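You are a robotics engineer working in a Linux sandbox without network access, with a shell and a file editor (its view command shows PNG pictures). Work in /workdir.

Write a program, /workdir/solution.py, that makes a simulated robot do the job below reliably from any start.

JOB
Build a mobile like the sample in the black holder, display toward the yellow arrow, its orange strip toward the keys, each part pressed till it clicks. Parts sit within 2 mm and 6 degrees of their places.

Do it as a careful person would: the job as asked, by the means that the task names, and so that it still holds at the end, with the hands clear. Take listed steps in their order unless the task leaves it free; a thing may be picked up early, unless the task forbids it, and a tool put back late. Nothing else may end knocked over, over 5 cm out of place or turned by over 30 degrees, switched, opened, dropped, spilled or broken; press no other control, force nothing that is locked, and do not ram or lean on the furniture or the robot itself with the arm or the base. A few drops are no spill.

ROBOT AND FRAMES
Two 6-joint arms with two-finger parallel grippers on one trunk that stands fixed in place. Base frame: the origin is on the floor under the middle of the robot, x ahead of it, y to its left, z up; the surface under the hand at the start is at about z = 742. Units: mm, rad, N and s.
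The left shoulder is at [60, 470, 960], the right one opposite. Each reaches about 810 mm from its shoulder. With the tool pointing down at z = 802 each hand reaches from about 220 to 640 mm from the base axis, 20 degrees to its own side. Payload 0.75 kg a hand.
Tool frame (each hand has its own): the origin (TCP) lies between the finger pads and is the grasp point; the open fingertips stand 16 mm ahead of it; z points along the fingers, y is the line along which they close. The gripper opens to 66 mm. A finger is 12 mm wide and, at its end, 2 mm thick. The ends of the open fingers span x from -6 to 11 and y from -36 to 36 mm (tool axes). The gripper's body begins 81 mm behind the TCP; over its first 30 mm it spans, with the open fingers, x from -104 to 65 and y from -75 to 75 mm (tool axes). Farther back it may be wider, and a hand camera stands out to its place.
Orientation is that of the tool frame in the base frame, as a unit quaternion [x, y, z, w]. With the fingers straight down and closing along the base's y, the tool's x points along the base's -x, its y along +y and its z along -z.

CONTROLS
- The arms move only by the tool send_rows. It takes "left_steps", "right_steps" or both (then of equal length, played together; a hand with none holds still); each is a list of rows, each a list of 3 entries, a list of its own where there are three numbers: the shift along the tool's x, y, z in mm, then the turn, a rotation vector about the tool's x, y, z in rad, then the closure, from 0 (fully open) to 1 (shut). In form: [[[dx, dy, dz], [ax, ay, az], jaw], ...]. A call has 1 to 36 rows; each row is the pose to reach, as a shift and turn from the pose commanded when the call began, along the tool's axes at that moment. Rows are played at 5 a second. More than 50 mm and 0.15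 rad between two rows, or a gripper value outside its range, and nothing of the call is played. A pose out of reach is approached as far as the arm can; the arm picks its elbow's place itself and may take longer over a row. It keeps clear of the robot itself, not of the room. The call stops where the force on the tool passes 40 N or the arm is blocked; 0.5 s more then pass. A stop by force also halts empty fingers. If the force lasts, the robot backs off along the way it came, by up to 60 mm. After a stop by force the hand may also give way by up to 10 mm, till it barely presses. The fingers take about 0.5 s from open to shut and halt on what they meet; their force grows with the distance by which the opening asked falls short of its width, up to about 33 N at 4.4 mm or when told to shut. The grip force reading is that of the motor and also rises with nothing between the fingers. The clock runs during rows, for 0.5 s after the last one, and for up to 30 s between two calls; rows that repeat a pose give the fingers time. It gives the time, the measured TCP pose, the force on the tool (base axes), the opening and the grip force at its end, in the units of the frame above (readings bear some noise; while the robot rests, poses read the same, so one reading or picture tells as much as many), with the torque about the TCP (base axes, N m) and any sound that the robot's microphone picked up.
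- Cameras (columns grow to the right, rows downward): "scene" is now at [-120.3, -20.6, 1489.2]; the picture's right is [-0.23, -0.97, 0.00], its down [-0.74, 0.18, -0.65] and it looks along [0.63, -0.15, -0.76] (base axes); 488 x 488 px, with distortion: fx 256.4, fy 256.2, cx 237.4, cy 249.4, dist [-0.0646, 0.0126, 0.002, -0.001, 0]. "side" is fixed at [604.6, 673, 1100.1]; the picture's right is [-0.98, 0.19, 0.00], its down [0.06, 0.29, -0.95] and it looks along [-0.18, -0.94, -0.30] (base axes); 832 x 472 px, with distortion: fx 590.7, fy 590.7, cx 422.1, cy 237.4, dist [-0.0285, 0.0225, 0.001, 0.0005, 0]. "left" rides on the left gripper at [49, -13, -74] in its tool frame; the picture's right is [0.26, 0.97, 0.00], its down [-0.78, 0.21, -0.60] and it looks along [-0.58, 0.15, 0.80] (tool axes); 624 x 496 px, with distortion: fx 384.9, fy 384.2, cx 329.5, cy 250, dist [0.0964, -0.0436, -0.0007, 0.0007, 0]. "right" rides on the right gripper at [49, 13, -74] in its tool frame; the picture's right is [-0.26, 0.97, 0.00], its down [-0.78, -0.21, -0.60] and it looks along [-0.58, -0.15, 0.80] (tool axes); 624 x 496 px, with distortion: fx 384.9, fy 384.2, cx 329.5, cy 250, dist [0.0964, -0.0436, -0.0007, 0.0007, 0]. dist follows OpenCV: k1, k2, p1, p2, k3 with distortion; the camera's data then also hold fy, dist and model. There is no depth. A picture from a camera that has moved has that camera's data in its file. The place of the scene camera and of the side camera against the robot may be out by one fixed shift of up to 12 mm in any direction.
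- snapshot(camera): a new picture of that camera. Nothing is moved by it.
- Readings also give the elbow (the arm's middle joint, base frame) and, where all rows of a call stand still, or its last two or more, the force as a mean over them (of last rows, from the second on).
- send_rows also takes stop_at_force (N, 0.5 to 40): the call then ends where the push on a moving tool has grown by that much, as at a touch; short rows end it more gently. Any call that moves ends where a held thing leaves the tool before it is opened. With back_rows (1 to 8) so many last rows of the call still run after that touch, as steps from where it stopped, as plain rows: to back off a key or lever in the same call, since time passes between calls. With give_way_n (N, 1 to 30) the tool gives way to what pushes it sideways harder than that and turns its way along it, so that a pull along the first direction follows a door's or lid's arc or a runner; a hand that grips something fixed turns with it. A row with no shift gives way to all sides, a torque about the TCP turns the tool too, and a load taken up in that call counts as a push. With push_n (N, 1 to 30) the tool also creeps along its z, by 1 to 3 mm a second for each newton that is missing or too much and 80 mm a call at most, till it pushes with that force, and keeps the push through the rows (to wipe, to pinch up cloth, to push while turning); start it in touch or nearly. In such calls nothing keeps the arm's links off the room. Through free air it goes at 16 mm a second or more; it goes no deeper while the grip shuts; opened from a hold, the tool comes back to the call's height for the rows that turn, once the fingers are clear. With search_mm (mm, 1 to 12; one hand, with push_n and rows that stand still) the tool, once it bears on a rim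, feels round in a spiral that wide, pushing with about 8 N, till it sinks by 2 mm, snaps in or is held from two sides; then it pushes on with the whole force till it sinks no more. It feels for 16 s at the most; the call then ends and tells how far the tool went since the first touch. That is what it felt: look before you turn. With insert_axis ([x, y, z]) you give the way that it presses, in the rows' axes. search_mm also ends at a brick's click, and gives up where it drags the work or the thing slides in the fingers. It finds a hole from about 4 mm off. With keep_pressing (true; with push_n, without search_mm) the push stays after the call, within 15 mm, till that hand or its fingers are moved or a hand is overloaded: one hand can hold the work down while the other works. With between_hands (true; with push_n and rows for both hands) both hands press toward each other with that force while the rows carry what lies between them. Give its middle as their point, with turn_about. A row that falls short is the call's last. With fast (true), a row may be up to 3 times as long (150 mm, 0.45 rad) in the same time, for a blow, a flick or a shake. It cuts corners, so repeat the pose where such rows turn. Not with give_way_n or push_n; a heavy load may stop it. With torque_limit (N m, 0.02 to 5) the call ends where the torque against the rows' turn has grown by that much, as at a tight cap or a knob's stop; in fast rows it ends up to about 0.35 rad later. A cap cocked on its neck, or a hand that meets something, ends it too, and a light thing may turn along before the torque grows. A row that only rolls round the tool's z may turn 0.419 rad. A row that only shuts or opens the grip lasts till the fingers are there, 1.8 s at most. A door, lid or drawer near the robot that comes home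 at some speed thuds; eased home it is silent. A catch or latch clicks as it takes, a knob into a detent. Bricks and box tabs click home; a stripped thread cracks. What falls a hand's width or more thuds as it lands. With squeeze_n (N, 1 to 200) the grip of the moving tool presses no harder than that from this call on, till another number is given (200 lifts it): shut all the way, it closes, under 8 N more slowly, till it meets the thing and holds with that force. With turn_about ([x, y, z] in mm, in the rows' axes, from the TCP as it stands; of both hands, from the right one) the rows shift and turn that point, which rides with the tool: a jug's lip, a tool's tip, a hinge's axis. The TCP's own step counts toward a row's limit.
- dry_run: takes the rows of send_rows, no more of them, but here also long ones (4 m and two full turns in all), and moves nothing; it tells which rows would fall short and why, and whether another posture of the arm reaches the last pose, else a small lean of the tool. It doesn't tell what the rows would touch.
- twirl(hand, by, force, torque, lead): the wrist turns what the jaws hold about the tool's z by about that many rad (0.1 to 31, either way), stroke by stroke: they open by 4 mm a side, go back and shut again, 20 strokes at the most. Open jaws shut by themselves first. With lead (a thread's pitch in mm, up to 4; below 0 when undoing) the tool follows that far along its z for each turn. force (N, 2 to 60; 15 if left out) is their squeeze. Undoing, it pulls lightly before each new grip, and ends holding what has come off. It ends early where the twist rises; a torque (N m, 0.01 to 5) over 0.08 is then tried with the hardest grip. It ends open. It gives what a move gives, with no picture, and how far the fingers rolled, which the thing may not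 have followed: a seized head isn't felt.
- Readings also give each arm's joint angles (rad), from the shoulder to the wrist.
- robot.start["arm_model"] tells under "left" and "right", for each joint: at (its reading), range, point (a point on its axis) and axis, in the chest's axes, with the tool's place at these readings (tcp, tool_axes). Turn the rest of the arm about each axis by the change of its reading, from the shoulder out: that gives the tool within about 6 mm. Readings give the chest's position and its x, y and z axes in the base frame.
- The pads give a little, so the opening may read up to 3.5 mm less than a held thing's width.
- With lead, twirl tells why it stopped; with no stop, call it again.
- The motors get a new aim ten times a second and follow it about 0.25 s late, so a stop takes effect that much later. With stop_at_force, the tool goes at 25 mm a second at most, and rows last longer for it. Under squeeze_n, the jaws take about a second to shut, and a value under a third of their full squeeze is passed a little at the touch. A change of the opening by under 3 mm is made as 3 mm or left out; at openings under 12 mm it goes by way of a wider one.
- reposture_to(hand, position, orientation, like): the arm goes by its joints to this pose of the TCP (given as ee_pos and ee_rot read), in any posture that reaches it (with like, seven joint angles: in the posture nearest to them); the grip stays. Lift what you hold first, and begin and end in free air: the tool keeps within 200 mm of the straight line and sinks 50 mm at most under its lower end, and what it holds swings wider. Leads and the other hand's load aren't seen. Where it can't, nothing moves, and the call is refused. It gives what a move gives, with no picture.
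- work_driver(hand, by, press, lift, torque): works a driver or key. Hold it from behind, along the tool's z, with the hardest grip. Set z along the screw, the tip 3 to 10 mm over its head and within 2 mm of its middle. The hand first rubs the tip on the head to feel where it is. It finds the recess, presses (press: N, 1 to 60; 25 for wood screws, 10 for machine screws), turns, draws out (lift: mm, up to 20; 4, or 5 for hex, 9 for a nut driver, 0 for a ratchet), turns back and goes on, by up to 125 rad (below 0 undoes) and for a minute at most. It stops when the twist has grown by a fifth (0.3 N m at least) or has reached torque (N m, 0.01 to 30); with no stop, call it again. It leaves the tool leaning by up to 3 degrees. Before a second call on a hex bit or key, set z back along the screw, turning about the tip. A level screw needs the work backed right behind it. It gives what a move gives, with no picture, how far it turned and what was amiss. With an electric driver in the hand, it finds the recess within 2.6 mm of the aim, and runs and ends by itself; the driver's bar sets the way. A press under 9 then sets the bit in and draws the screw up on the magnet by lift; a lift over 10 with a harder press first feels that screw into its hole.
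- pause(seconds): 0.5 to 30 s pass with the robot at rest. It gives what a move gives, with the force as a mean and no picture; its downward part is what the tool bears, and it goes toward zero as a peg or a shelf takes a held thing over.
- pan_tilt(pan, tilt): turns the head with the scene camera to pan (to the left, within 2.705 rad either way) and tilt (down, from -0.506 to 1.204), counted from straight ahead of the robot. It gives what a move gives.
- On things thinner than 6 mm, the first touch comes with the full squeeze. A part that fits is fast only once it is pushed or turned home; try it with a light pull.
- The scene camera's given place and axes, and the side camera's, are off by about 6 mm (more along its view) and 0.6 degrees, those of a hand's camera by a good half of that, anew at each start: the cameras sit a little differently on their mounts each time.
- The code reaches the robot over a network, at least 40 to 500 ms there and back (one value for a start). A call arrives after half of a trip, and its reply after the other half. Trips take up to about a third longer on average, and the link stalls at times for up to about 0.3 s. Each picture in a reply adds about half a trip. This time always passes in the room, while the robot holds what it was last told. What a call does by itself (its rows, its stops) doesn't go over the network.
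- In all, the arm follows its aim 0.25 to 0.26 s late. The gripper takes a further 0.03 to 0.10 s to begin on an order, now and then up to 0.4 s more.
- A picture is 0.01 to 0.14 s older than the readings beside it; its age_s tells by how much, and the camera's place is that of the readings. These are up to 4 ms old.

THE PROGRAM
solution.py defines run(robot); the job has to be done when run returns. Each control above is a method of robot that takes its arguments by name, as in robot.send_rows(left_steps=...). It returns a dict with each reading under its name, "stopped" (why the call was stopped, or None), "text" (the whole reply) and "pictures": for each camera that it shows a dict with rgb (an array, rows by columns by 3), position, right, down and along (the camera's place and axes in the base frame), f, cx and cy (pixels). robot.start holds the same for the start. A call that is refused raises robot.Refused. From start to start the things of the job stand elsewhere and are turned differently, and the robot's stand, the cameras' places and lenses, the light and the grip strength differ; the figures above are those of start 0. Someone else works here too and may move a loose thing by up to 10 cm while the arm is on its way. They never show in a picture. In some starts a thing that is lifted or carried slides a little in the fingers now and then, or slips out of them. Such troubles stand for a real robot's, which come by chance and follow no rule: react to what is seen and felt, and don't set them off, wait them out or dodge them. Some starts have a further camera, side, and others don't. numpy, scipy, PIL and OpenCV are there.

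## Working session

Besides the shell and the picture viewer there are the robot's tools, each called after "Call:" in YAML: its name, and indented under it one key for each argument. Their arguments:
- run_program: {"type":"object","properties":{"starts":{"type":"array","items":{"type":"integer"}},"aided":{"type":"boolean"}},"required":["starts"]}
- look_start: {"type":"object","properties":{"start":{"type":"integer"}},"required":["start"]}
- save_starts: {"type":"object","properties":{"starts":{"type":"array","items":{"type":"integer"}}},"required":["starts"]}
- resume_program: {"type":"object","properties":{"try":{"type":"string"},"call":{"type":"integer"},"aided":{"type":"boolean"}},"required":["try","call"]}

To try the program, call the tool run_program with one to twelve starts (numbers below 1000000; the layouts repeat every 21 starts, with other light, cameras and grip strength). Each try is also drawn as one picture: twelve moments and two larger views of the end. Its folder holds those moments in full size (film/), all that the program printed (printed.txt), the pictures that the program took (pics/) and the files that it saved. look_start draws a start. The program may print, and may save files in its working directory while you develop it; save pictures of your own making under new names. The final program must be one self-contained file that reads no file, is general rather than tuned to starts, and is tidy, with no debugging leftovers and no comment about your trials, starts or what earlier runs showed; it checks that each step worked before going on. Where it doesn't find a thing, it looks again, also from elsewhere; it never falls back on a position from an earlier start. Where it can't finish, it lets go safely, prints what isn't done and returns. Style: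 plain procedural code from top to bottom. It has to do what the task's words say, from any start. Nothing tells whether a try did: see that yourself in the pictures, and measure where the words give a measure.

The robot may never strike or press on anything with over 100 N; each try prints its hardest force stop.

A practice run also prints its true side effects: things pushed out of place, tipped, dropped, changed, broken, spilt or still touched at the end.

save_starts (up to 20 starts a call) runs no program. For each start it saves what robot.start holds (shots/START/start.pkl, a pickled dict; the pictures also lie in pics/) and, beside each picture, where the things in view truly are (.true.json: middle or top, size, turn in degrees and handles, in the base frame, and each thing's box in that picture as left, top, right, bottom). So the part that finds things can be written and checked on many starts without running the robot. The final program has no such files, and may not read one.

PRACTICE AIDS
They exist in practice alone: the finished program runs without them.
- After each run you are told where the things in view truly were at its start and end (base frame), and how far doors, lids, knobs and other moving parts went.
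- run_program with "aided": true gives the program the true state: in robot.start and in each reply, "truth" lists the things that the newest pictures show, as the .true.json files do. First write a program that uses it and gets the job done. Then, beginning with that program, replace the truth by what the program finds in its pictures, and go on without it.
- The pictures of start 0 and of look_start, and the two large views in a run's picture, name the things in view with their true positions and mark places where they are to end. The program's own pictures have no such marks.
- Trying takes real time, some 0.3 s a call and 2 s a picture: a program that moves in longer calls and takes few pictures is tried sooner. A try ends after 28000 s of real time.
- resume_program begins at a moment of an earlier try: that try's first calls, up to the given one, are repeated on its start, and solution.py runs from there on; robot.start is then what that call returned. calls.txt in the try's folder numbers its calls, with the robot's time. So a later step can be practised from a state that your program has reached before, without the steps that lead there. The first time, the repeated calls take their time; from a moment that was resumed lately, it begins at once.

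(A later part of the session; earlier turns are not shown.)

```bash
cd /workdir; ls; wc -l src/*.py
```

```text
__pycache__
ana.py
ba.py
bodyfit.py
build.py
calib0.py
dbg.py
dev.py
ed.py
errfit.py
exp.py
harness.py
kin.py
pics
plot.py
refit.py
runs
shots
show.py
sol.py
solution.py
src
src_ctx3
start0
t1.py
t10.py
t11.py
t12.py
t13.py
t14.py
t15.py
t16.py
t17.py
t18.py
t19.py
t2.py
t20.py
t21.py
t22.py
t23.py
t24.py
t25.py
t26.py
t27.py
t3.py
t30.py
t31.py
t32.py
t33.py
t4.py
t5.py
t6.py
t7.py
t8.py
t9.py
tmp
vis.py
  113 src/a_base.py
   94 src/b_models.py
  215 src/c_vision.py
   80 src/d_map.py
  278 src/e_motion.py
  273 src/f_survey.py
  343 src/g_assemble.py
 1396 total
```

```bash
cd /workdir; cat src/a_base.py src/b_models.py
```

```text
"""Build a mobile in its holder: body, display, keycaps and cover, each pressed till it clicks.

Poses are 4x4 matrices in mm. The arms' readings are off by fixed joint offsets, so every picture
of a part also goes into a running calibration of the arm that took it.
"""
import base64
import zlib
from types import SimpleNamespace as Record

import cv2
import numpy as np
from scipy import fft
from scipy.spatial.transform import Rotation

# ---------------------------------------------------------------- geometry

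X, Y, Z = np.eye(3)


def frame(shift=(0, 0, 0), turn=(0, 0, 0)):
    """Pose (or stack of poses) from a shift and a rotation vector."""
    shift, turn = np.broadcast_arrays(np.array(shift, float), np.array(turn, float))
    pose = np.zeros(shift.shape[:-1] + (4, 4))
    pose[..., :3, :3] = Rotation.from_rotvec(turn.copy()).as_matrix()
    pose[..., :3, 3] = shift
    pose[..., 3, 3] = 1
    return pose


def step_of(pose):
    """The six numbers that frame() turns into this pose."""
    return np.concatenate([pose[..., :3, 3], Rotation.from_matrix(pose[..., :3, :3]).as_rotvec()], -1)


def step_between(start, end):
    return step_of(np.linalg.inv(start) @ end)


def moved(pose, points):
    return np.asarray(points, float) @ pose[:3, :3].T + pose[:3, 3]


def yaw_of(pose):
    return np.arctan2(pose[1, 0], pose[0, 0])


def distance(one, other):
    return np.linalg.norm(one[:3, 3] - other[:3, 3])


# ---------------------------------------------------------------- the robot

SHOULDER = {"left": (60, 470, 960), "right": (60, -470, 960)}
UPPER_ARM, FOREARM, HAND = 305.85, 300.0, 199.75
JOINTS = ((Z, 0), (Y, 0), (Y, UPPER_ARM), (X, FOREARM), (Y, 0), (X, 0))
FLANGE = frame((HAND, 0, 0), Y * np.pi / 2)
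OPEN, EMPTY = 66.0, 2.5
TIP = np.array([3.3, 0, 16])
FINGER_HULLS = (
    [(-2.5, 0, 16), (9, 0, 16), (9, 1, 16), (-2.5, 1, 16), (-15, 0, -55), (-15, 25, -55), (23, 4, -40), (22, 23, -38)],
    [(29, 5, -47), (29, 27, -47), (33, 5, -56), (33, 27, -56), (25, 30, -68), (25, 5, -68), (-15, 2, -55),
     (-15, 30, -55)],
)


def forward(hand, joints):
    """Tool pose (or stack of poses) at these joint angles."""
    pose = frame(SHOULDER[hand])
    for index, (axis, length) in enumerate(JOINTS):
        pose = pose @ frame(X * length, joints[..., index, None] * axis)
    return pose @ FLANGE


def inverse(hand, pose):
    """Joint angles for a tool pose, elbow up; out of reach the elbow comes out straight."""
    wrist = pose[:3, 3] - HAND * pose[:3, 2] - SHOULDER[hand]
    bend = np.arccos(np.clip((wrist @ wrist - UPPER_ARM ** 2 - FOREARM ** 2) / (2 * UPPER_ARM * FOREARM), -1, 1))
    waist = np.arctan2(wrist[1], wrist[0])
    lift = (-np.arctan2(wrist[2], np.hypot(wrist[0], wrist[1]))
            - np.arctan2(FOREARM * np.sin(bend), UPPER_ARM + FOREARM * np.cos(bend)))
    rest = (frame(turn=Z * waist) @ frame(turn=Y * (lift + bend))).T @ pose @ np.linalg.inv(FLANGE)
    return np.array([waist, lift, bend, np.arctan2(rest[1, 0], -rest[2, 0]),
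                     np.arccos(np.clip(rest[0, 0], -1, 1)), np.arctan2(rest[0, 1], rest[0, 2])])


def read_pose(reading, hand):
    return frame(reading[hand + "_ee_pos"], Rotation.from_quat(reading[hand + "_ee_rot"]).as_rotvec())


def camera_pose(picture):
    axes = np.array([picture["right"], picture["down"], picture["along"]], float).T
    return frame(picture["position"], Rotation.from_matrix(axes).as_rotvec())


def new_arm(start, hand):
    """State of one arm. Its errors: six joint offsets, then the camera's shift and turn on its mount."""
    pose = read_pose(start, hand)
    return Record(hand=hand, errors=np.zeros(12), mount=np.linalg.inv(pose) @ camera_pose(start["pictures"][hand]),
                  command=pose, joints=inverse(hand, pose), width=start[hand + "_width"], jaw=0.0, load=None)


def true_mount(arm):
    return arm.mount @ frame(arm.errors[6:9], arm.errors[9:])


def true_tool(arm, joints):
    return forward(arm.hand, joints + arm.errors[:6])


def true_camera(view):
    return true_tool(view.arm, view.joints) @ true_mount(view.arm)


# ---------------------------------------------------------------- the things

MAT_Z = 742.0
MAT, PLATE, BOARD, METAL, BLACK = (50, 125, 135), (55, 60, 68), (60, 115, 75), (200, 205, 210), (30, 32, 36)
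ORANGE, YELLOW, RED, SCREEN, SHADE = (225, 115, 40), (235, 210, 35), (190, 90, 100), (140, 165, 150), (50, 80, 85)
BOARD_Z = 7.4
CAP_SIZE = np.array([15.0, 11.4, 6.6])
KEYPAD = ("call", None, "end", "1", "2", "3", "4", "5", "6", "7", "8", "9", "*", "0", "#")
KEY_PLACES = {key: (16.6 * (index % 3 - 1), -13.0 * (index // 3), 8.0) for index, key in enumerate(KEYPAD) if key}

# The keys' legends in the keypad's order: ink in four shades, 42 by 31 dots at three to the mm, bottom row first.
LEGEND_INK = """
eNrtXIF26yoMQ8r///NrwBhDSRFb1273Neds7W01CGALyyY3pZ0LPA6e1+23veMRfhMVefv68UVvs17ExZU+17uv2+rwXAhbjNvL+Ule8Pzqi1TW/fYx
j/Mj3N6aKQDdwuNE3b5j/snvUnmH87uw7ix/QiZr4UD97Pwk3CWbVWWDPP85Rx5HsNTzFpDWbZ63NSDZIc/vkH3ghsjfzds8x5EdyN7jEmlDLn7F8gq7
99vEj4vkc1bX6WO5r/GOQl7MToHiLGwXIn9qrJiwuj7T/kOLmdcOhdpgjnY6PTuii3uc81H2abSPI93YotG9nsaBiNCemMxiMhJGmlfIvCc70l8zkpW/
K2JA0pFuhsbHpe0ZktUKT1qqczDtPd6nt10RvEAezp9womQjRfOsgkRDZtpvDflaHPAGGNaouWaKjlVXuWx52aU/jrHtR4sL6W6Rvs2KryN8rddxaHgG
ksXGj2LtxDpmf9RcH8EcTB/k/wcJiygFpDG3hDQWpnKLg4c/NmNt7JCRxlKvDxUtUHzAYCtWnG1dr2dFvStecfrddchI7iEpUTb7yV3Zme6MXaslTHLN
Fm5phLLo7qwpckxK9uMP8gKGSvaCK58orRQ0OHM1OhIFeQpwPtpcLE5GhvW9j9A8BNu8zrvGV+cV8ua24i40IqBgS1B6hy/lchNm3c6XY4cWJvR6c23Q
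GKKyN8aKd6Ej9FgRv0ZAq534zoYkLubKQCiSYmDFlX02Ulw4J4L8WnkcurQhjUJgL0iz6XNlWOkwIydbuPsmaaK+MU+/H/uAiqeWHdpSiGNC2z4w3sJR
7rNbOnbTXmi2pRImnlxZx/Oppc1Oddp9EnHizMLu7Yx7/KkZsWIhSWZFuKEuLbnKHZkV+W+wYgKepaB/Raw49fzvmecLkJC2LbNTMVD1+AEa0pNdhSML
jfDwEpz3XoK+2zsLsAqyZRjbiKypAZnYObEzWA7tak2lMqlBe6R9lRVORdb+RyTS0Ls32pCWS29IMsjMXruWADTVFB5iFhCSyg0ZXMU4qNlShmpWV5df
FbmSJUNGWv+/UTn3/QLhd/5BKbz8UVbcixXXG5IaKyY5VsRXYkVBc2FXyFUkCuNZzXW2TRsSJVSsJDJL53ubRjEuZR+Iv4y0pXBkPiFxFyfnNtlizCDI
bTqDMKYpfGJqx2w1nxItXiHZTCvBixndgKEEN/J2mbilxX8CScljZZvfQPah2utp8T44xEWs2MZkWVr2UXbHijE3hfTqQHFTQi9ZMY5dyddxnWOB9btO
G7olg2t9VHXmgj+78zRTJO4aqsi2kpZXBAaka+1cEM86+7C8IuY8X03PjkCkgGyzZKq8HpPI6A7pM28Hf0ryM9fQUzln4eFvJ+SM4WCpR7CNqMp8KGQj
WN2ewt7OZYJrBmuzsDT5KhIgRZRS3UhW0AlvziuWfE5IKpacN7qb+jOxot7FZh3jbcgfKX7Ou5/N3BSJ6cT13fvZIMB3xnmjhfkyO2aqQ2yefVmmkKEf
rhwrgv6HxYQrN48lFHYZyNqQH7G9yNc+jck2orYWMD+TSRf9c0jciAHgs6qWw/WGvKLIYMvzin9WQR9bCnqtJpTKXVOElHPpSi1SR2LMgJZUGdllIzmL
Ki2xaNL04HXvhNdcsq0P3wdqpCcAEarAMWKpMx+RREw0jmI3IGGl6GnOH1m6s4a3rrctjg9JjmC/XUmKcTUp7UVSZURi0NCSWm1Zb8llzOVE6kaJ8YnV
Fry12uJPogQZE/75N/OK+oaprJAsoCEbiPn5+pwivDixjgPdY5+bvQqC0kJAE6WmPdGprlZzsBQkag7Orakd5Bzr2pVFMQtEXJU70pN7fuaknfjJnBmM
LijoQ6npx/k+5F2GW0h9N5Rr0BIng1IOUFLQus3/FQH9nlPcn8P2n+vrm51gPeXhEwgJ42K36llmUUxToojmVNIxlUonco5v1awVrcn1Xp8PBxy4SJvc
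j150cOr5htfyI+4OK9ZAEdg7r8hfdjJnM8lIqvapZpYp64oQNq4FOlShpoUPw2E3HYlnBURfQvKtvT8NGUJRqKt5rE1JSTF2on8dDA5pjO/afPfM6a8L
G+0haA4PuPC+KL+poK+elXnpE3+inG6pMSG26P5iFa6M/9/ARffj87erG5WQ48PH15tBOAxJKXu0OE5e83GlTrCqim4MaXPuuUwjTJ59vkZSQMLPZ9gr
lKju8YTaw6NCmxs3GmYST577bQ8Rug8P9S9a7V78+g82piuN
"""
LEGENDS = dict(zip(KEY_PLACES, np.frombuffer(zlib.decompress(base64.b64decode(LEGEND_INK)), np.uint8)
                   .reshape(-1, 31, 42).astype(np.float32)))


def rounded(x, y, width, length, radius=0.0):
    """Corners of a rounded rectangle, anticlockwise."""
    return [(x + side * (width / 2 - radius) + radius * np.cos(angle),
             y + end * (length / 2 - radius) + radius * np.sin(angle))
            for quarter, (side, end) in enumerate(((1, 1), (-1, 1), (-1, -1), (1, -1)))
            for angle in np.linspace(quarter, quarter + 1, 9) * np.pi / 2]


def outline(corners, z, inside, outside, spacing=2.0, wall=0.0):
    """Samples along a closed outline, a row each: point, tangent, colour step inward, wall.

    wall is the height of a side below the outline that has the inside's colour.
    """
    corners = np.array(list(corners) + [corners[0]], float)
    way = np.r_[0, np.cumsum(np.linalg.norm(np.diff(corners, axis=0), axis=1))]
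    count = int(way[-1] / spacing)
    stops = (np.arange(count) + 0.5) * way[-1] / count
    here, ahead = (np.c_[np.interp(stops + lead, way, corners[:, 0]), np.interp(stops + lead, way, corners[:, 1]),
                         np.full(count, z)] for lead in (0, 0.01))
    colour = np.subtract(inside, outside)
    return np.c_[here, (ahead - here) * 100, np.tile(np.r_[colour / np.linalg.norm(colour), wall], (count, 1))]


EDGES = {
    "holder": np.vstack([outline(rounded(0, 0, 91, 171, 6), 8, PLATE, MAT, 3.5, wall=8),
                         outline([(-11, 72.8), (11, 72.8), (0, 84)], 8.3, YELLOW, PLATE, 1)]),
    "body": np.vstack([outline(rounded(0, 16.5, 24, 4.4, 0.8), BOARD_Z + 0.3, ORANGE, BOARD),
                       outline(rounded(0, 61, 16, 5.3, 1), BOARD_Z, YELLOW, BOARD, 1.5),
                       outline(rounded(0, 0, 6.6, 4.7, 1.5), 14, BLACK, METAL)]
                      + [outline(rounded(x, y, 6.3, 6.3, 3.15), BOARD_Z, METAL, BOARD)
                         for x, y, _ in KEY_PLACES.values()]),
    "display": np.vstack([outline(rounded(0, 2.25, 41.5, 31.5, 1.2), 4, SCREEN, BLACK, 1.5),
                          outline(rounded(0, -17.2, 24.7, 4.5, 0.8), 4, ORANGE, BLACK, 1)]),
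    "cover": np.vstack([outline(rounded(0, 0, 58, 132, 6), 5, RED, SHADE, 3),
                        outline(rounded(0, -26.1, 51.3, 66.7), 5, SHADE, RED, 3),
                        outline(rounded(0, 35.95, 40.8, 31), 5, SHADE, RED)]),
}
SIZES = {"holder": (91, 171, 8), "body": (58, 132, BOARD_Z), "display": (46, 40, 4), "cover": (58, 132, 5),
         "cap": CAP_SIZE}
REST_HEIGHT = 11.0
SEATS = {"body": (0, 0, 14), "display": (0, 34, BOARD_Z), **KEY_PLACES, "cover": (0, 0, BOARD_Z)}


def finger_edges(arm):
    """The open fingers' outline in the tool's frame, as the hand's camera sees it."""
    rows = []
    for side in (-1, 1):
        beside_camera = side * arm.mount[1, 3] > 0
        corners = np.array([(16.0, 9, -13.7), (8.6, 0, 16.3), (-2.3, 0, 16.8), (-4.9, 0, -13.2)] if beside_camera
                           else [(15.9, 9, -14.3), (8.7, 0, 15.7), (-1.6, 0, 15.6), (-7.8, 0, -14.4)])
        corners = ((corners + Y * arm.width / 2) * (1, side, 1))[::side]
        for start, end in zip(corners, corners[1:]):
            rest = np.r_[(end - start) / np.linalg.norm(end - start), -0.3, -0.68, -0.68, 0]
            rows += [np.r_[start + share * (end - start), rest] for share in np.linspace(0.1, 0.9, 16)]
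    return np.array(rows)
```

```bash
cd /workdir; cat src/c_vision.py src/d_map.py
```

```text
# ---------------------------------------------------------------- pictures

def new_view(arm, picture):
    """A hand camera's picture with the arm's joint angles and a mask of what the fingers leave free."""
    view = Record(arm=arm, rgb=cv2.GaussianBlur(picture["rgb"].astype(np.float32), (0, 0), 0.6),
                  joints=inverse(arm.hand, camera_pose(picture) @ np.linalg.inv(arm.mount)),
                  focus=np.array([picture["f"], picture.get("fy", picture["f"])]),
                  centre=np.array([picture["cx"], picture["cy"]]), lens=picture.get("dist", np.zeros(5)))
    view.free = np.zeros(view.rgb.shape[:2], np.uint8)
    view.free[5:-5, 5:-5] = 1
    for side in (-1, 1):
        for hull in FINGER_HULLS:
            mask_out(view, (np.array(hull) + Y * arm.width / 2) * (1, side, 1))
    view.free = cv2.erode(view.free, np.ones((5, 5), np.uint8))
    return view


def mask_out(view, corners):
    """Take what lies between these corners, given in the tool's frame, out of the picture's free part."""
    pixels = project(view, moved(np.linalg.inv(true_mount(view.arm)), corners))
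    cv2.fillConvexPoly(view.free, cv2.convexHull(pixels.astype(np.int32)), 0)


def project(view, points):
    """Pixels of points given in the camera's frame."""
    flat = points[..., :2] / np.maximum(points[..., 2:], 1)
    x, y = flat[..., 0], flat[..., 1]
    k1, k2, p1, p2, k3 = view.lens
    r2 = np.minimum(x * x + y * y, 1.5)
    radial = 1 + r2 * (k1 + r2 * (k2 + r2 * k3))
    bent = np.stack([x * (radial + 2 * p1 * y + 2 * p2 * x) + p2 * r2,
                     y * (radial + 2 * p2 * x + 2 * p1 * y) + p1 * r2], -1)
    return bent * view.focus + view.centre


def sample(image, pixels):
    return cv2.remap(image, pixels.astype(np.float32), None, cv2.INTER_LINEAR)


def in_sight(view, points):
    """Which points, given in the camera's frame, fall on a free part of the picture."""
    ahead = points[:, 2] > 0.6 * np.linalg.norm(points, axis=1)
    return ahead & (sample(view.free, project(view, points)[None])[0] > 0)


def plane_grid(size, scale):
    x, y = np.meshgrid(*[(np.arange(count) - (count - 1) / 2) / scale for count in size])
    return np.dstack([x, y, 0 * x])


def flat_picture(view, plane, size, scale):
    """The plane as seen from above, x along the columns and y along the rows, and its mask."""
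    pixels = project(view, moved(np.linalg.inv(true_camera(view)) @ plane, plane_grid(size, scale)))
    return sample(view.rgb, pixels), sample(view.free, pixels) > 0


def pixel_slopes(view, pose, points, normals):
    """Pixels of the points, and how they move along the normals with the six steps of the pose."""
    pixels = project(view, moved(pose, points))
    nudges = np.array([1e-2] * 3 + [1e-4] * 3)
    slopes = [((project(view, moved(pose @ frame(nudge[:3], nudge[3:]), points)) - pixels) * normals).sum(1)
              for nudge in np.diag(nudges)]
    return pixels, np.array(slopes).T / nudges


def find_steps(view, pixels, along, colours, span):
    """Where the colour step lies across each edge sample, within span pixels, and whether it is clear."""
    inward = along[:, ::-1] * (1, -1)
    offsets = np.arange(-span - 1, span + 2)
    lines = pixels[:, None] + offsets[:, None] * inward[:, None]
    profile = sum(sample(view.rgb, lines + aside * along[:, None]) for aside in (-1, 0, 1)) / 3
    rise = np.gradient((profile * colours[:, None]).sum(2), axis=1)
    crests = rise * (rise >= np.roll(rise, 1, 1)) * (rise >= np.roll(rise, -1, 1))
    best = 1 + np.argmax((crests * np.exp(-0.5 * (offsets / span) ** 2))[:, 1:-1], axis=1)
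    before, peak, after = (rise[np.arange(len(best)), best + side] for side in (-1, 0, 1))
    clear = crests[np.arange(len(best)), best] > 4
    shift = offsets[best] + 0.5 * (after - before) / np.maximum(2 * peak - before - after, 1e-3)
    return pixels + (shift * clear)[:, None] * inward, inward, clear


def fit_edges(view, edges, guess, play, reaches=(4, 2, 1, 1), masked=True):
    """Fit a model to the picture's edges, starting from a pose in the camera's frame.

    play is how far each of the pose's six steps may differ from the guess. Bright areas look a little
    too wide, which is fitted along. The result holds the pose, the share of the visible edges that
    agree, the share of all that do, and the evidence as linear equations.
    """
    pose, bloom = guess, 0.0
    for reach in reaches:
        used = in_sight(view, moved(pose, edges[:, :3])) if masked else np.ones(len(edges), bool)
        if used.sum() < 20:
            return None
        points, tangents, colours, walls = np.split(edges[used], (3, 6, 9), axis=1)
        facing = ((np.linalg.inv(pose)[:3, 3] - points) * np.cross(tangents, Z)).sum(1) > 0
        points = points - walls * facing[:, None] * Z
        pixels = project(view, moved(pose, points))
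        along = project(view, moved(pose, points + 0.1 * tangents)) - pixels
        span = max(3, int(reach * view.focus[0] / np.linalg.norm(pose[:3, 3])))
        target, inward, clear = find_steps(view, pixels, along / np.linalg.norm(along, axis=1)[:, None], colours, span)
        brighter = np.sign(colours.sum(1))
        for tolerance in np.geomspace(span / 2, span / 5, 4):
            pixels, slopes = pixel_slopes(view, pose, points, inward)
            miss = ((target - pixels) * inward).sum(1) - bloom * brighter
            weight = clear / np.hypot(1, (miss / tolerance) ** 2)
            evidence = np.vstack([np.c_[brighter, slopes, miss] * weight[:, None], np.r_[2, np.zeros(6), -2 * bloom]])
            expected = np.c_[np.zeros(6), np.eye(6), step_between(pose, guess)] / np.array(play)[:, None]
            system = np.vstack([evidence, expected])
            step = np.linalg.lstsq(system[:, :7], system[:, 7], rcond=None)[0]
            fitted, pose, bloom = pose, pose @ frame(step[1:4], step[4:]), bloom + step[0]
    agree = clear & (abs(miss) < 1.0)
    return Record(pose=fitted, evidence=np.linalg.qr(evidence, mode="r")[1:7, 1:], share=agree.mean(),
                  used=used, agree=agree,  # dev
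                  seen=agree.sum() / len(edges))


def search_edges(view, edges, centre, size, scale=0.4):
    """Likeliest pose of a model that lies level somewhere in a square about the centre."""
    count = cv2.getOptimalDFTSize(int(size * scale))
    rgb, free = flat_picture(view, frame(centre + Z * np.median(edges[:, 2])), (3 * count, 3 * count), 3 * scale)
    free = cv2.erode(cv2.resize(free.astype(np.float32), (count, count), interpolation=cv2.INTER_AREA), None) > 0.9
    rgb = cv2.GaussianBlur(cv2.resize(rgb, (count, count), interpolation=cv2.INTER_AREA), (0, 0), 0.6).transpose(2, 0, 1)
    slope = np.gradient(rgb, axis=2) + 1j * np.gradient(rgb, axis=1)
    spectrum = fft.fft2((slope * free / (np.linalg.norm(slope, axis=0) + 8)).astype(np.complex64))
    best_score, best_pose = -1, None
    for yaw in np.radians(np.arange(0, 360, 6)):
        places = (edges[:, 0] + 1j * edges[:, 1]) * np.exp(1j * yaw) * scale
        inward = (edges[:, 3] + 1j * edges[:, 4]) * np.exp(1j * yaw) * 1j
        pattern = np.zeros((3, count, count), np.complex64)
        np.add.at(pattern, (slice(None), np.round(places.imag).astype(int), np.round(places.real).astype(int)),
                  inward * edges[:, 6:9].T)
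        scores = fft.ifft2((spectrum * fft.fft2(pattern).conj()).sum(0)).real
        row, column = np.unravel_index(scores.argmax(), scores.shape)
        if scores[row, column] > best_score:
            best_score = scores[row, column]
            best_pose = frame(centre + np.r_[(np.array([column, row]) - (count - 1) / 2) / scale, 0], Z * yaw)
    return best_pose


def cap_spots(view, mat_z, scale=1.0, count=600):
    """Places on the mat where something the size of a keycap stands out from it."""
    camera = true_camera(view)
    plane = frame(np.r_[camera[:2, 3] + 150 * camera[:2, 2], mat_z + 5])
    rgb, free = flat_picture(view, plane, (count, count), scale)
    ground = cv2.medianBlur(rgb.astype(np.uint8), 45).astype(np.float32) + 1
    change = np.log((rgb + 8) / (ground + 8))
    marked = (change[..., 0] > 0.3) | (change[..., 1] - change[..., 2] > 0.18)
    marked = cv2.morphologyEx((marked & free).astype(np.uint8), cv2.MORPH_CLOSE, np.ones((4, 4)))
    marked = cv2.morphologyEx(marked, cv2.MORPH_OPEN, np.ones((5, 5)))
    free = cv2.erode(free.astype(np.uint8), np.ones((19, 19)))
    spots = []
    _, _, boxes, middles = cv2.connectedComponentsWithStats(marked)
    for (_, _, width, height, area), middle in zip(boxes[1:], middles[1:]):
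        column, row = middle.astype(int)
        spot = moved(plane, np.r_[(middle - (count - 1) / 2) / scale, -5])
        slant = np.linalg.norm(spot[:2] - camera[:2, 3]) / (camera[2, 3] - mat_z)
        if 45 < area < 330 and max(width, height) < 27 and free[row, column] and slant < 1.0:
            spots.append(spot)
    return spots


def unit_pattern(patches):
    """Patches as rows without mean and of length one, so that their products are correlations."""
    rows = patches.reshape(patches.shape[:-2] + (-1,))
    rows = rows - rows.mean(-1, keepdims=True)
    return rows / np.sqrt(np.einsum("...i,...i", rows, rows) + 1e-3)[..., None]


def vertex(scores, best):
    """How far the true peak of a row of scores lies from its best entry."""
    if not 0 < best < len(scores) - 1:
        return 0.0
    before, peak, after = scores[best - 1:best + 2]
    return 0.5 * (after - before) / max(2 * peak - before - after, 1e-6)


def match_legends(view, guess, keys, turns, reach, stride=1):
    """For each key, how well its legend fits a cap about this pose, and the pose that fits best."""
    margin = round(3 * reach)
    top = np.linalg.inv(true_camera(view)) @ guess @ frame(Z * CAP_SIZE[2])
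    grid = plane_grid((42 + 2 * margin, 31 + 2 * margin), 3)
    points = np.concatenate([moved(top @ turned, grid) for turned in frame(turn=np.outer(turns, Z))])
    greys = sample(view.rgb, project(view, points)).mean(2).reshape(len(turns), *grid.shape[:2])
    windows = np.lib.stride_tricks.sliding_window_view(greys, (31, 42), (1, 2))[:, ::stride, ::stride, ::stride, ::stride]
    softness = np.hypot(0.4 * stride, 2.2 * np.linalg.norm(top[:3, 3]) / view.focus[0])
    legends = np.array([cv2.GaussianBlur(LEGENDS[key], (0, 0), softness)[::stride, ::stride]
                        * (1 if key in ("call", "end") else -1) for key in keys])
    found = []
    for key, scores in zip(keys, np.moveaxis(unit_pattern(windows) @ unit_pattern(legends).T, -1, 0)):
        turn, row, column = np.unravel_index(scores.argmax(), scores.shape)
        shift = np.array([column + vertex(scores[turn, row], column), row + vertex(scores[turn, :, column], row)])
        angle = np.interp(turn + vertex(scores.max(axis=(1, 2)), turn), range(len(turns)), turns)
        pose = guess @ frame(turn=Z * turns[turn]) @ frame(np.r_[(shift * stride - margin) / 3, 0],
                                                            Z * (angle - turns[turn]))
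        found.append(Record(key=key, score=float(scores.max()), pose=pose))
    return sorted(found, key=lambda match: -match.score)


def fit_cap(view, guess, key):
    return match_legends(view, guess, [key], np.linspace(-0.1, 0.1, 7), 1.3)[0]


def seek_cap(view, guess, key):
    """The best match for this key within some millimetres and degrees of the guess."""
    return fit_cap(view, match_legends(view, guess, [key], np.linspace(-0.3, 0.3, 7), 4, 2)[0].pose, key)


def read_cap(view, spot):
    """The cap that lies face up at this spot, with its lead over the next likeliest key."""
    rough = match_legends(view, frame(spot), list(KEY_PLACES), np.radians(np.arange(0, 360, 8)), 4, 2)
    best, second = sorted((fit_cap(view, match.pose, match.key) for match in rough[:4]),
                          key=lambda match: -match.score)[:2]
    best.lead = best.score - second.score
    return best


# ---------------------------------------------------------------- map and calibration

PIXEL_NOISE = {"holder": 1.8, "body": 0.4, "display": 0.7, "cover": 0.7, "cap": 0.4, "fingers": 0.8}
ERROR_SPREAD = np.array([0.06] * 6 + [5.0] * 3 + [0.008] * 3)


def new_place(job, pose, height, play=(100, 100, 0.15, 1)):
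    """A spot where a thing lies level at this height above the mat.

    Its x, y, z and yaw are refined by the calibration, which expects them to be right within the play.
    """
    guess = np.r_[pose[:2, 3], height, yaw_of(pose)]
    place = Record(index=len(job.places), numbers=guess + (0, 0, job.mat_z, 0), guess=guess, height=height,
                   play=np.array(play))
    job.places.append(place)
    return place


def pose_of(place):
    return frame(place.numbers[:3], Z * place.numbers[3])


def new_sighting(view, fit, kind, place):
    """Six weighted equations for the pose in which a picture shows a place (or, with none, the fingers)."""
    ray = np.linalg.inv(fit.pose)[:3, 3]
    noise = np.diag([0.08 + 0.0006 * np.linalg.norm(ray)] * 3 + [0.005, 0.005, 0.002])
    noise = np.c_[noise, np.r_[0.004 * ray, 0, 0, 0]]
    equations = fit.evidence / PIXEL_NOISE[kind]
    spread = equations[:, :6] @ noise
    equations = np.linalg.solve(np.linalg.cholesky(np.eye(6) + spread @ spread.T), equations)
    return Record(arm=view.arm, joints=view.joints, pose=fit.pose, equations=equations, place=place, misfit=0.0)


def misfits(arm, sightings, errors, numbers):
    tools = forward(arm.hand, np.array([one.joints for one in sightings]) + errors[:6])
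    things = frame(numbers[:, :3], numbers[:, 3:] * Z)
    things = np.array([things[one.place.index] if one.place else tool for one, tool in zip(sightings, tools)])
    cameras = tools @ arm.mount @ frame(errors[6:9], errors[9:])
    steps = step_between(cameras @ np.array([one.pose for one in sightings]), things)
    equations = np.array([one.equations for one in sightings])
    return (equations[..., :6] @ steps[..., None])[..., 0] - equations[..., 6]


def calibrate(job, rounds=3):
    """Adjust the arms' errors, the mat's height and all places to all sightings so far."""
    arms = list(job.arms.values())
    first_place = 12 * len(arms) + 1
    total = first_place + 4 * len(job.places)
    spread = np.concatenate([ERROR_SPREAD] * len(arms) + [[1.5]] + [place.play for place in job.places])
    for _ in range(rounds):
        numbers = np.array([place.numbers for place in job.places] + [np.zeros(4)])
        off = np.concatenate([arm.errors for arm in arms] + [[job.mat_z - MAT_Z]]
                             + [place.numbers - place.guess - (0, 0, job.mat_z, 0) for place in job.places])
        expected = np.c_[np.eye(total), off]
        expected[first_place + 2::4, first_place - 1] = -1
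        blocks = [expected / spread[:, None]]
        for order, arm in enumerate(arms):
            sightings = [one for one in job.sightings if one.arm is arm]
            if not sightings:
                continue
            now = misfits(arm, sightings, arm.errors, numbers)
            slopes = np.stack([misfits(arm, sightings, arm.errors + nudge[:12], numbers + nudge[12:]) - now
                               for nudge in np.eye(16) * 1e-5], -1) / 1e-5
            for one, miss, slope in zip(sightings, now, slopes):
                one.misfit = np.linalg.norm(miss)
                block = np.zeros((6, total + 1))
                block[:, 12 * order:12 * order + 12], block[:, -1] = slope[:, :12], miss
                if one.place:
                    block[:, first_place + 4 * one.place.index + np.arange(4)] = slope[:, 12:]
                blocks.append(block / np.hypot(1, one.misfit / 4))
        system = np.vstack(blocks)
        normal = system.T @ system
        step = -np.linalg.solve(normal[:-1, :-1], normal[:-1, -1])
        for order, arm in enumerate(arms):
            arm.errors = arm.errors + step[12 * order:12 * order + 12]
        job.mat_z += step[first_place - 1]
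        for place, change in zip(job.places, step[first_place:].reshape(-1, 4)):
            place.numbers = place.numbers + change
```

```bash
cd /workdir; cat src/e_motion.py
```

```text
# ---------------------------------------------------------------- room to move

JOINT_RANGE = np.array([(-2.5, 2.5), (-1.75, 0.9), (0.45, 2.6), (-1.5, 1.5), (0.3, 2.1), (-2.92, 2.92)])
GRIPPER_POINTS = np.array([(x, y, z) for x in np.linspace(-104, 65, 7) for y in np.linspace(-75, 75, 6)
                           for z in (-81, -111)]
                          + [(x, y, -62) for x in (40, 72) for y in (-35, 0, 35)]
                          + [(x, y, -200) for x in (-50, 50) for y in (-50, 50)])
FINGER_POINTS = np.array([(x, y, z) for z, low, high, thick in ((16, -2.5, 9.2, 2.5), (12, -3, 10, 4), (8, -4, 11, 6),
                                                                (0, -5, 13, 9), (-20, -9, 18, 16), (-50, -15, 33, 27))
                          for x in (low, (low + high) / 2, high) for y in (0, thick)])


def box(pose, low, high):
    return np.linalg.inv(pose @ frame(np.add(low, high) / 2)), np.subtract(high, low) / 2


def part_boxes(part):
    """The room a part takes, with the body's fixed key and the holder's brackets."""
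    pose, (width, length, height) = pose_of(part.place), SIZES[part.kind]
    boxes = [box(pose, (-width / 2, -length / 2, 0), (width / 2, length / 2, height))]
    if part.kind == "body":
        boxes += [box(pose, (-7.5, -5.7, 0), (7.5, 5.7, 14))]
    if part.kind == "holder":
        boxes += [box(pose, (x, y, 0), (x + 22, y + 25, 22)) for x in (-34.5, 12.5) for y in (-72, 47)]
    return boxes


def furniture(job):
    """Boxes for the robot's deck and, once the holder is known, for the sample's stand, the wall and the cartons."""
    boxes = [box(np.eye(4), (-400, -700, 775), (187, 700, 840))]
    if job.holder.place:
        holder = pose_of(job.holder.place)
        slope = holder @ frame((0, 150, 0), X * np.radians(52))
        boxes += [box(slope, (-50, 0, -90), (50, 180, 16)), box(holder, (-900, 345, 0), (900, 900, 900)),
                  box(holder, (415, 200, 0), (900, 345, 170))]
    return boxes


def obstacles(job, without=None):
    """Boxes for what lies on the mat."""
    boxes = [one for part in [job.holder, *job.parts.values()] if part.place and part is not without
             for one in part_boxes(part)]
    if job.rest and not (without and without.place is job.rest):
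        boxes += [box(pose_of(job.rest), (-40, -15, -REST_HEIGHT), (40, 15, 0))]
    return boxes


def gaps(points, boxes):
    """Each point's distance from the nearest box; below 0 inside one."""
    poses, halves = np.array([one[0] for one in boxes]), np.array([one[1] for one in boxes])
    beyond = abs(points @ poses[:, :3, :3].transpose(0, 2, 1) + poses[:, None, :3, 3]) - halves[:, None]
    return (np.linalg.norm(beyond.clip(0), axis=2) + beyond.max(2).clip(None, 0)).min(0)


def gap(points, boxes):
    return gaps(np.atleast_2d(points), boxes).min()


def hand_points(tool, width):
    fingers = FINGER_POINTS + Y * width / 2
    return moved(tool, np.vstack([GRIPPER_POINTS, fingers, fingers * (1, -1, 1)]))


def part_points(part, pose, levels=(0,)):
    """Points all over a part, at these shares of its height."""
    shares = np.meshgrid(np.linspace(-0.5, 0.5, 5), np.linspace(-0.5, 0.5, 9), levels)
    return moved(pose, np.stack(shares, -1).reshape(-1, 3) * SIZES[part.kind])


def tool_pose(point, heading, lean, held=TIP):
    """Tool pose that puts its point held at the given point, camera side toward the heading.

    With lean above 0 the fingers point toward the heading, and the camera looks more from above.
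    """
    return frame(point, Z * heading) @ frame(turn=Y * -lean) @ frame(turn=X * np.pi) @ frame(-np.asarray(held))


def joints_for(arm, tool):
    """The joint readings at which the tool truly has this pose."""
    return inverse(arm.hand, tool) - arm.errors[:6]


def within_range(joints):
    return ((joints > JOINT_RANGE[:, 0]) & (joints < JOINT_RANGE[:, 1])).all()


def tool_now(arm):
    return true_tool(arm, arm.joints)


def raised(pose, height):
    return frame(Z * height) @ pose


# ---------------------------------------------------------------- motion

FRICTION = np.array([3.5, 10, 10, 2.5, 1.5, 5.5]) / 1000
COMPLIANCE = np.array([4.0, 4.0, 3.8, 12, 9, 12]) * 1e-6
FINE_JOINTS = [1, 3, 4, 5]
HOVER = 35.0


class Trouble(Exception):
    """A step did not work out; the text says which."""


def sag(joints):
    """How far the joints come to rest below their command under the arm's weight."""
    upper, fore = np.cos(joints[1]), np.cos(joints[1] + joints[2])
    return np.array([0, 16 + 23 * upper - 11 * fore, 23 * fore - 12, 0, 0, 0]) / 1000


def strain(arm):
    """How far the shoulder's command lies below where it has got to."""
    return (inverse(arm.hand, arm.command) + sag(arm.joints) - arm.joints)[1]


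def take_reading(job, reply):
    job.clicks += reply["text"].count("snap")
    for arm in job.arms.values():
        arm.joints, arm.width = inverse(arm.hand, read_pose(reply, arm.hand)), reply[arm.hand + "_width"]


def anchor(job, arm):
    """Give the arm an absolute command, so that later rows count from a known pose."""
    arm.command = forward(arm.hand, arm.joints - sag(arm.joints))
    take_reading(job, job.robot.reposture_to(hand=arm.hand, position=arm.command[:3, 3].tolist(),
                                             orientation=Rotation.from_matrix(arm.command[:3, :3]).as_quat().tolist()))


def play(job, arm, waypoints, pace=40.0, rest=0):
    """Command the joints through these waypoints, at most pace mm a row, and hold the last for rest rows."""
    poses, joints = [], inverse(arm.hand, arm.command)
    for waypoint in waypoints:
        for count in range(1, 200):
            leg = forward(arm.hand, np.linspace(joints, waypoint, count + 1))
            shifts, turns = np.linalg.norm(step_between(leg[:-1], leg[1:]).reshape(-1, 2, 3), axis=2).max(0)
            if shifts < pace and turns < 0.14:
                break
        poses.extend(leg[1:])
        joints = waypoint
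    poses += poses[-1:] * rest
    for chunk in np.array_split(np.array(poses), (len(poses) + 19) // 20):
        rows = [[step[:3].tolist(), step[3:].tolist(), arm.jaw] for step in step_between(arm.command, chunk)]
        reply = job.robot.send_rows(**{arm.hand + "_steps": rows})
        take_reading(job, reply)
        arm.command = chunk[-1]
        job.robot.note("state", (arm.hand, tool_now(arm), arm.joints, inverse(arm.hand, arm.command), arm.load and arm.load.pose))  # dev
        if reply["stopped"]:
            anchor(job, arm)
        if arm.load and arm.width < EMPTY:
            part, arm.load = arm.load.part, None
            part.last_spot = np.r_[tool_now(arm)[:2, 3], job.mat_z]
            raise Trouble(f"the {part.name} slipped out of the fingers")
        if reply["stopped"]:
            raise Trouble(f"the {arm.hand} arm was stopped: {reply['stopped']}")


def drive(job, arm, waypoints, **options):
    """Go through these joint readings, allowing for sag and friction; the slack is taken up first."""
    commands = []
    for before, joints in zip([arm.joints, *waypoints], waypoints):
        way = np.clip((joints - before) / 0.002, -1, 1)
        commands += [stop - sag(stop) + way * FRICTION for stop in ([joints] if commands else [before, joints])]
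    play(job, arm, commands, **options)


def travel(job, arm, goal, **options):
    """Go to these joint readings, lifting the arm at the shoulder wherever it would pass too low."""
    tall, low = furniture(job)[:2], obstacles(job) or furniture(job)

    def room(joints):
        tool = true_tool(arm, joints)
        points = hand_points(tool, OPEN)
        if arm.load:
            points = np.vstack([points, part_points(arm.load.part, tool @ arm.load.pose)])
        return min(points[:, 2].min() - job.mat_z - 8, gap(points, tall) - 8, gap(points, low))

    span = abs(goal - arm.joints) / (0.06, 0.06, 0.1, 0.13, 0.13, 0.13)
    path = np.linspace(arm.joints, goal, int(span.max()) + 2)
    wanted = np.interp(range(len(path)), [0, 0.9, len(path) - 1.9, len(path) - 1], [-99, 22, 22, -99])
    lifts = np.array([next((lift for lift in np.arange(0, 0.6, 0.015) if room(joints - lift * np.eye(6)[1]) > least), 0.6)
                      for joints, least in zip(path, wanted)])
    stops = np.arange(len(path))
    path[:, 1] -= (lifts - 0.05 * abs(stops - stops[:, None])).max(1)
    drive(job, arm, [*path, goal], **options)


def move_to(job, arm, tool, rest=1):
    """Go a short way, slowly and straight, to this true tool pose."""
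    drive(job, arm, [joints_for(arm, tool)], pace=12, rest=rest)


def withdraw(job, arm):
    """Rise from the work; empty fingers open once they are clear of it."""
    start = tool_now(arm)
    if not arm.load:
        move_to(job, arm, raised(start, 14), rest=0)
        arm.jaw = 0.0
    move_to(job, arm, raised(start, HOVER), rest=2)


def set_opening(job, arm, width):
    """Move the fingers, with the strain off the shoulder so that the hand stays where it is."""
    arm.jaw = float(np.clip(1 - width / OPEN, 0, 1))
    play(job, arm, [inverse(arm.hand, arm.command) - np.eye(6)[1] * (strain(arm) - 0.002)], rest=3)


def point_slopes(arm, point):
    """How a point of the tool (3 rows) and the tool's yaw (1 row) change with each joint."""
    tools = true_tool(arm, arm.joints + np.vstack([np.zeros(6), 1e-5 * np.eye(6)])) @ frame(point)
    turns = Rotation.from_matrix(tools[1:, :3, :3] @ tools[0, :3, :3].T).as_rotvec()
    return np.vstack([(tools[1:, :3, 3] - tools[0, :3, 3]).T, turns[:, 2]]) / 1e-5


def miss_of(arm, tool, point):
    """The shift and yaw that would bring a point of the tool to where this pose has it."""
    now = tool_now(arm)
    return np.r_[moved(tool, point) - moved(now, point), yaw_of(tool @ np.linalg.inv(now))]


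def fine_step(arm, point, change):
    """Joint steps for a small shift and yaw. Waist and elbow stick too much for them and are left out."""
    step = np.zeros(6)
    step[FINE_JOINTS] = np.linalg.solve(point_slopes(arm, point)[:, FINE_JOINTS], change)
    return step


def lower(job, arm, tool, point, tolerance):
    """Lower a point of the tool the last millimetres to where this pose has it, or till the hand bears on something.

    The shoulder never turns back, as it would jump. Gives what is still missing.
    """
    touch = max(strain(arm), FRICTION[1]) + 0.01
    for _ in range(10):
        miss = miss_of(arm, tool, point)
        low = miss[2] > -0.5
        if strain(arm) > touch or (low and np.hypot(*miss[:2]) < tolerance and abs(miss[3]) < 0.015):
            break
        miss[2] = 0 if low else max(miss[2], -5)
        step = fine_step(arm, point, miss * (0.8, 0.8, 0.7, 1))
        step[1] = min(0, 0.002 - strain(arm)) if low else max(step[1], 0)
        play(job, arm, [inverse(arm.hand, arm.command) + step], rest=1)
    return miss_of(arm, tool, point)


def push(job, arm, point, forces):
    """Bear down with a point of the tool that is in touch, through these forces (N), a row each."""
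    torques = -point_slopes(arm, point)[2]
    slack = np.clip(torques / 100, -1, 1) * FRICTION * (1, 0.7, 0.3, 1, 1, 1)
    play(job, arm, [arm.joints - sag(arm.joints) + slack + COMPLIANCE * torques * force for force in forces], rest=1)


def slide(job, arm, tool, point, tolerance):
    """Slide a point of the tool that bears on something to where this pose has it."""
    for _ in range(6):
        miss = miss_of(arm, tool, point) * (1, 1, 0, 1)
        if np.hypot(*miss[:2]) < tolerance and abs(miss[3]) < 0.012:
            break
        play(job, arm, [inverse(arm.hand, arm.command) + fine_step(arm, point, miss)], rest=1)


def park(job, arm):
    side = np.sign(SHOULDER[arm.hand][1])
    goal = joints_for(arm, tool_pose((330, 400 * side, 990), np.pi, 0))
    if abs(goal - arm.joints).max() > 0.1:
        travel(job, arm, goal)


def go_to(job, arm, joints):
    """Bring this arm to rest at these joint readings, with the other one out of its way."""
    for other in job.arms.values():
        if other is not arm:
            park(job, other)
    arm.jaw = arm.jaw if arm.load else 0.0
    travel(job, arm, joints, rest=2)
```

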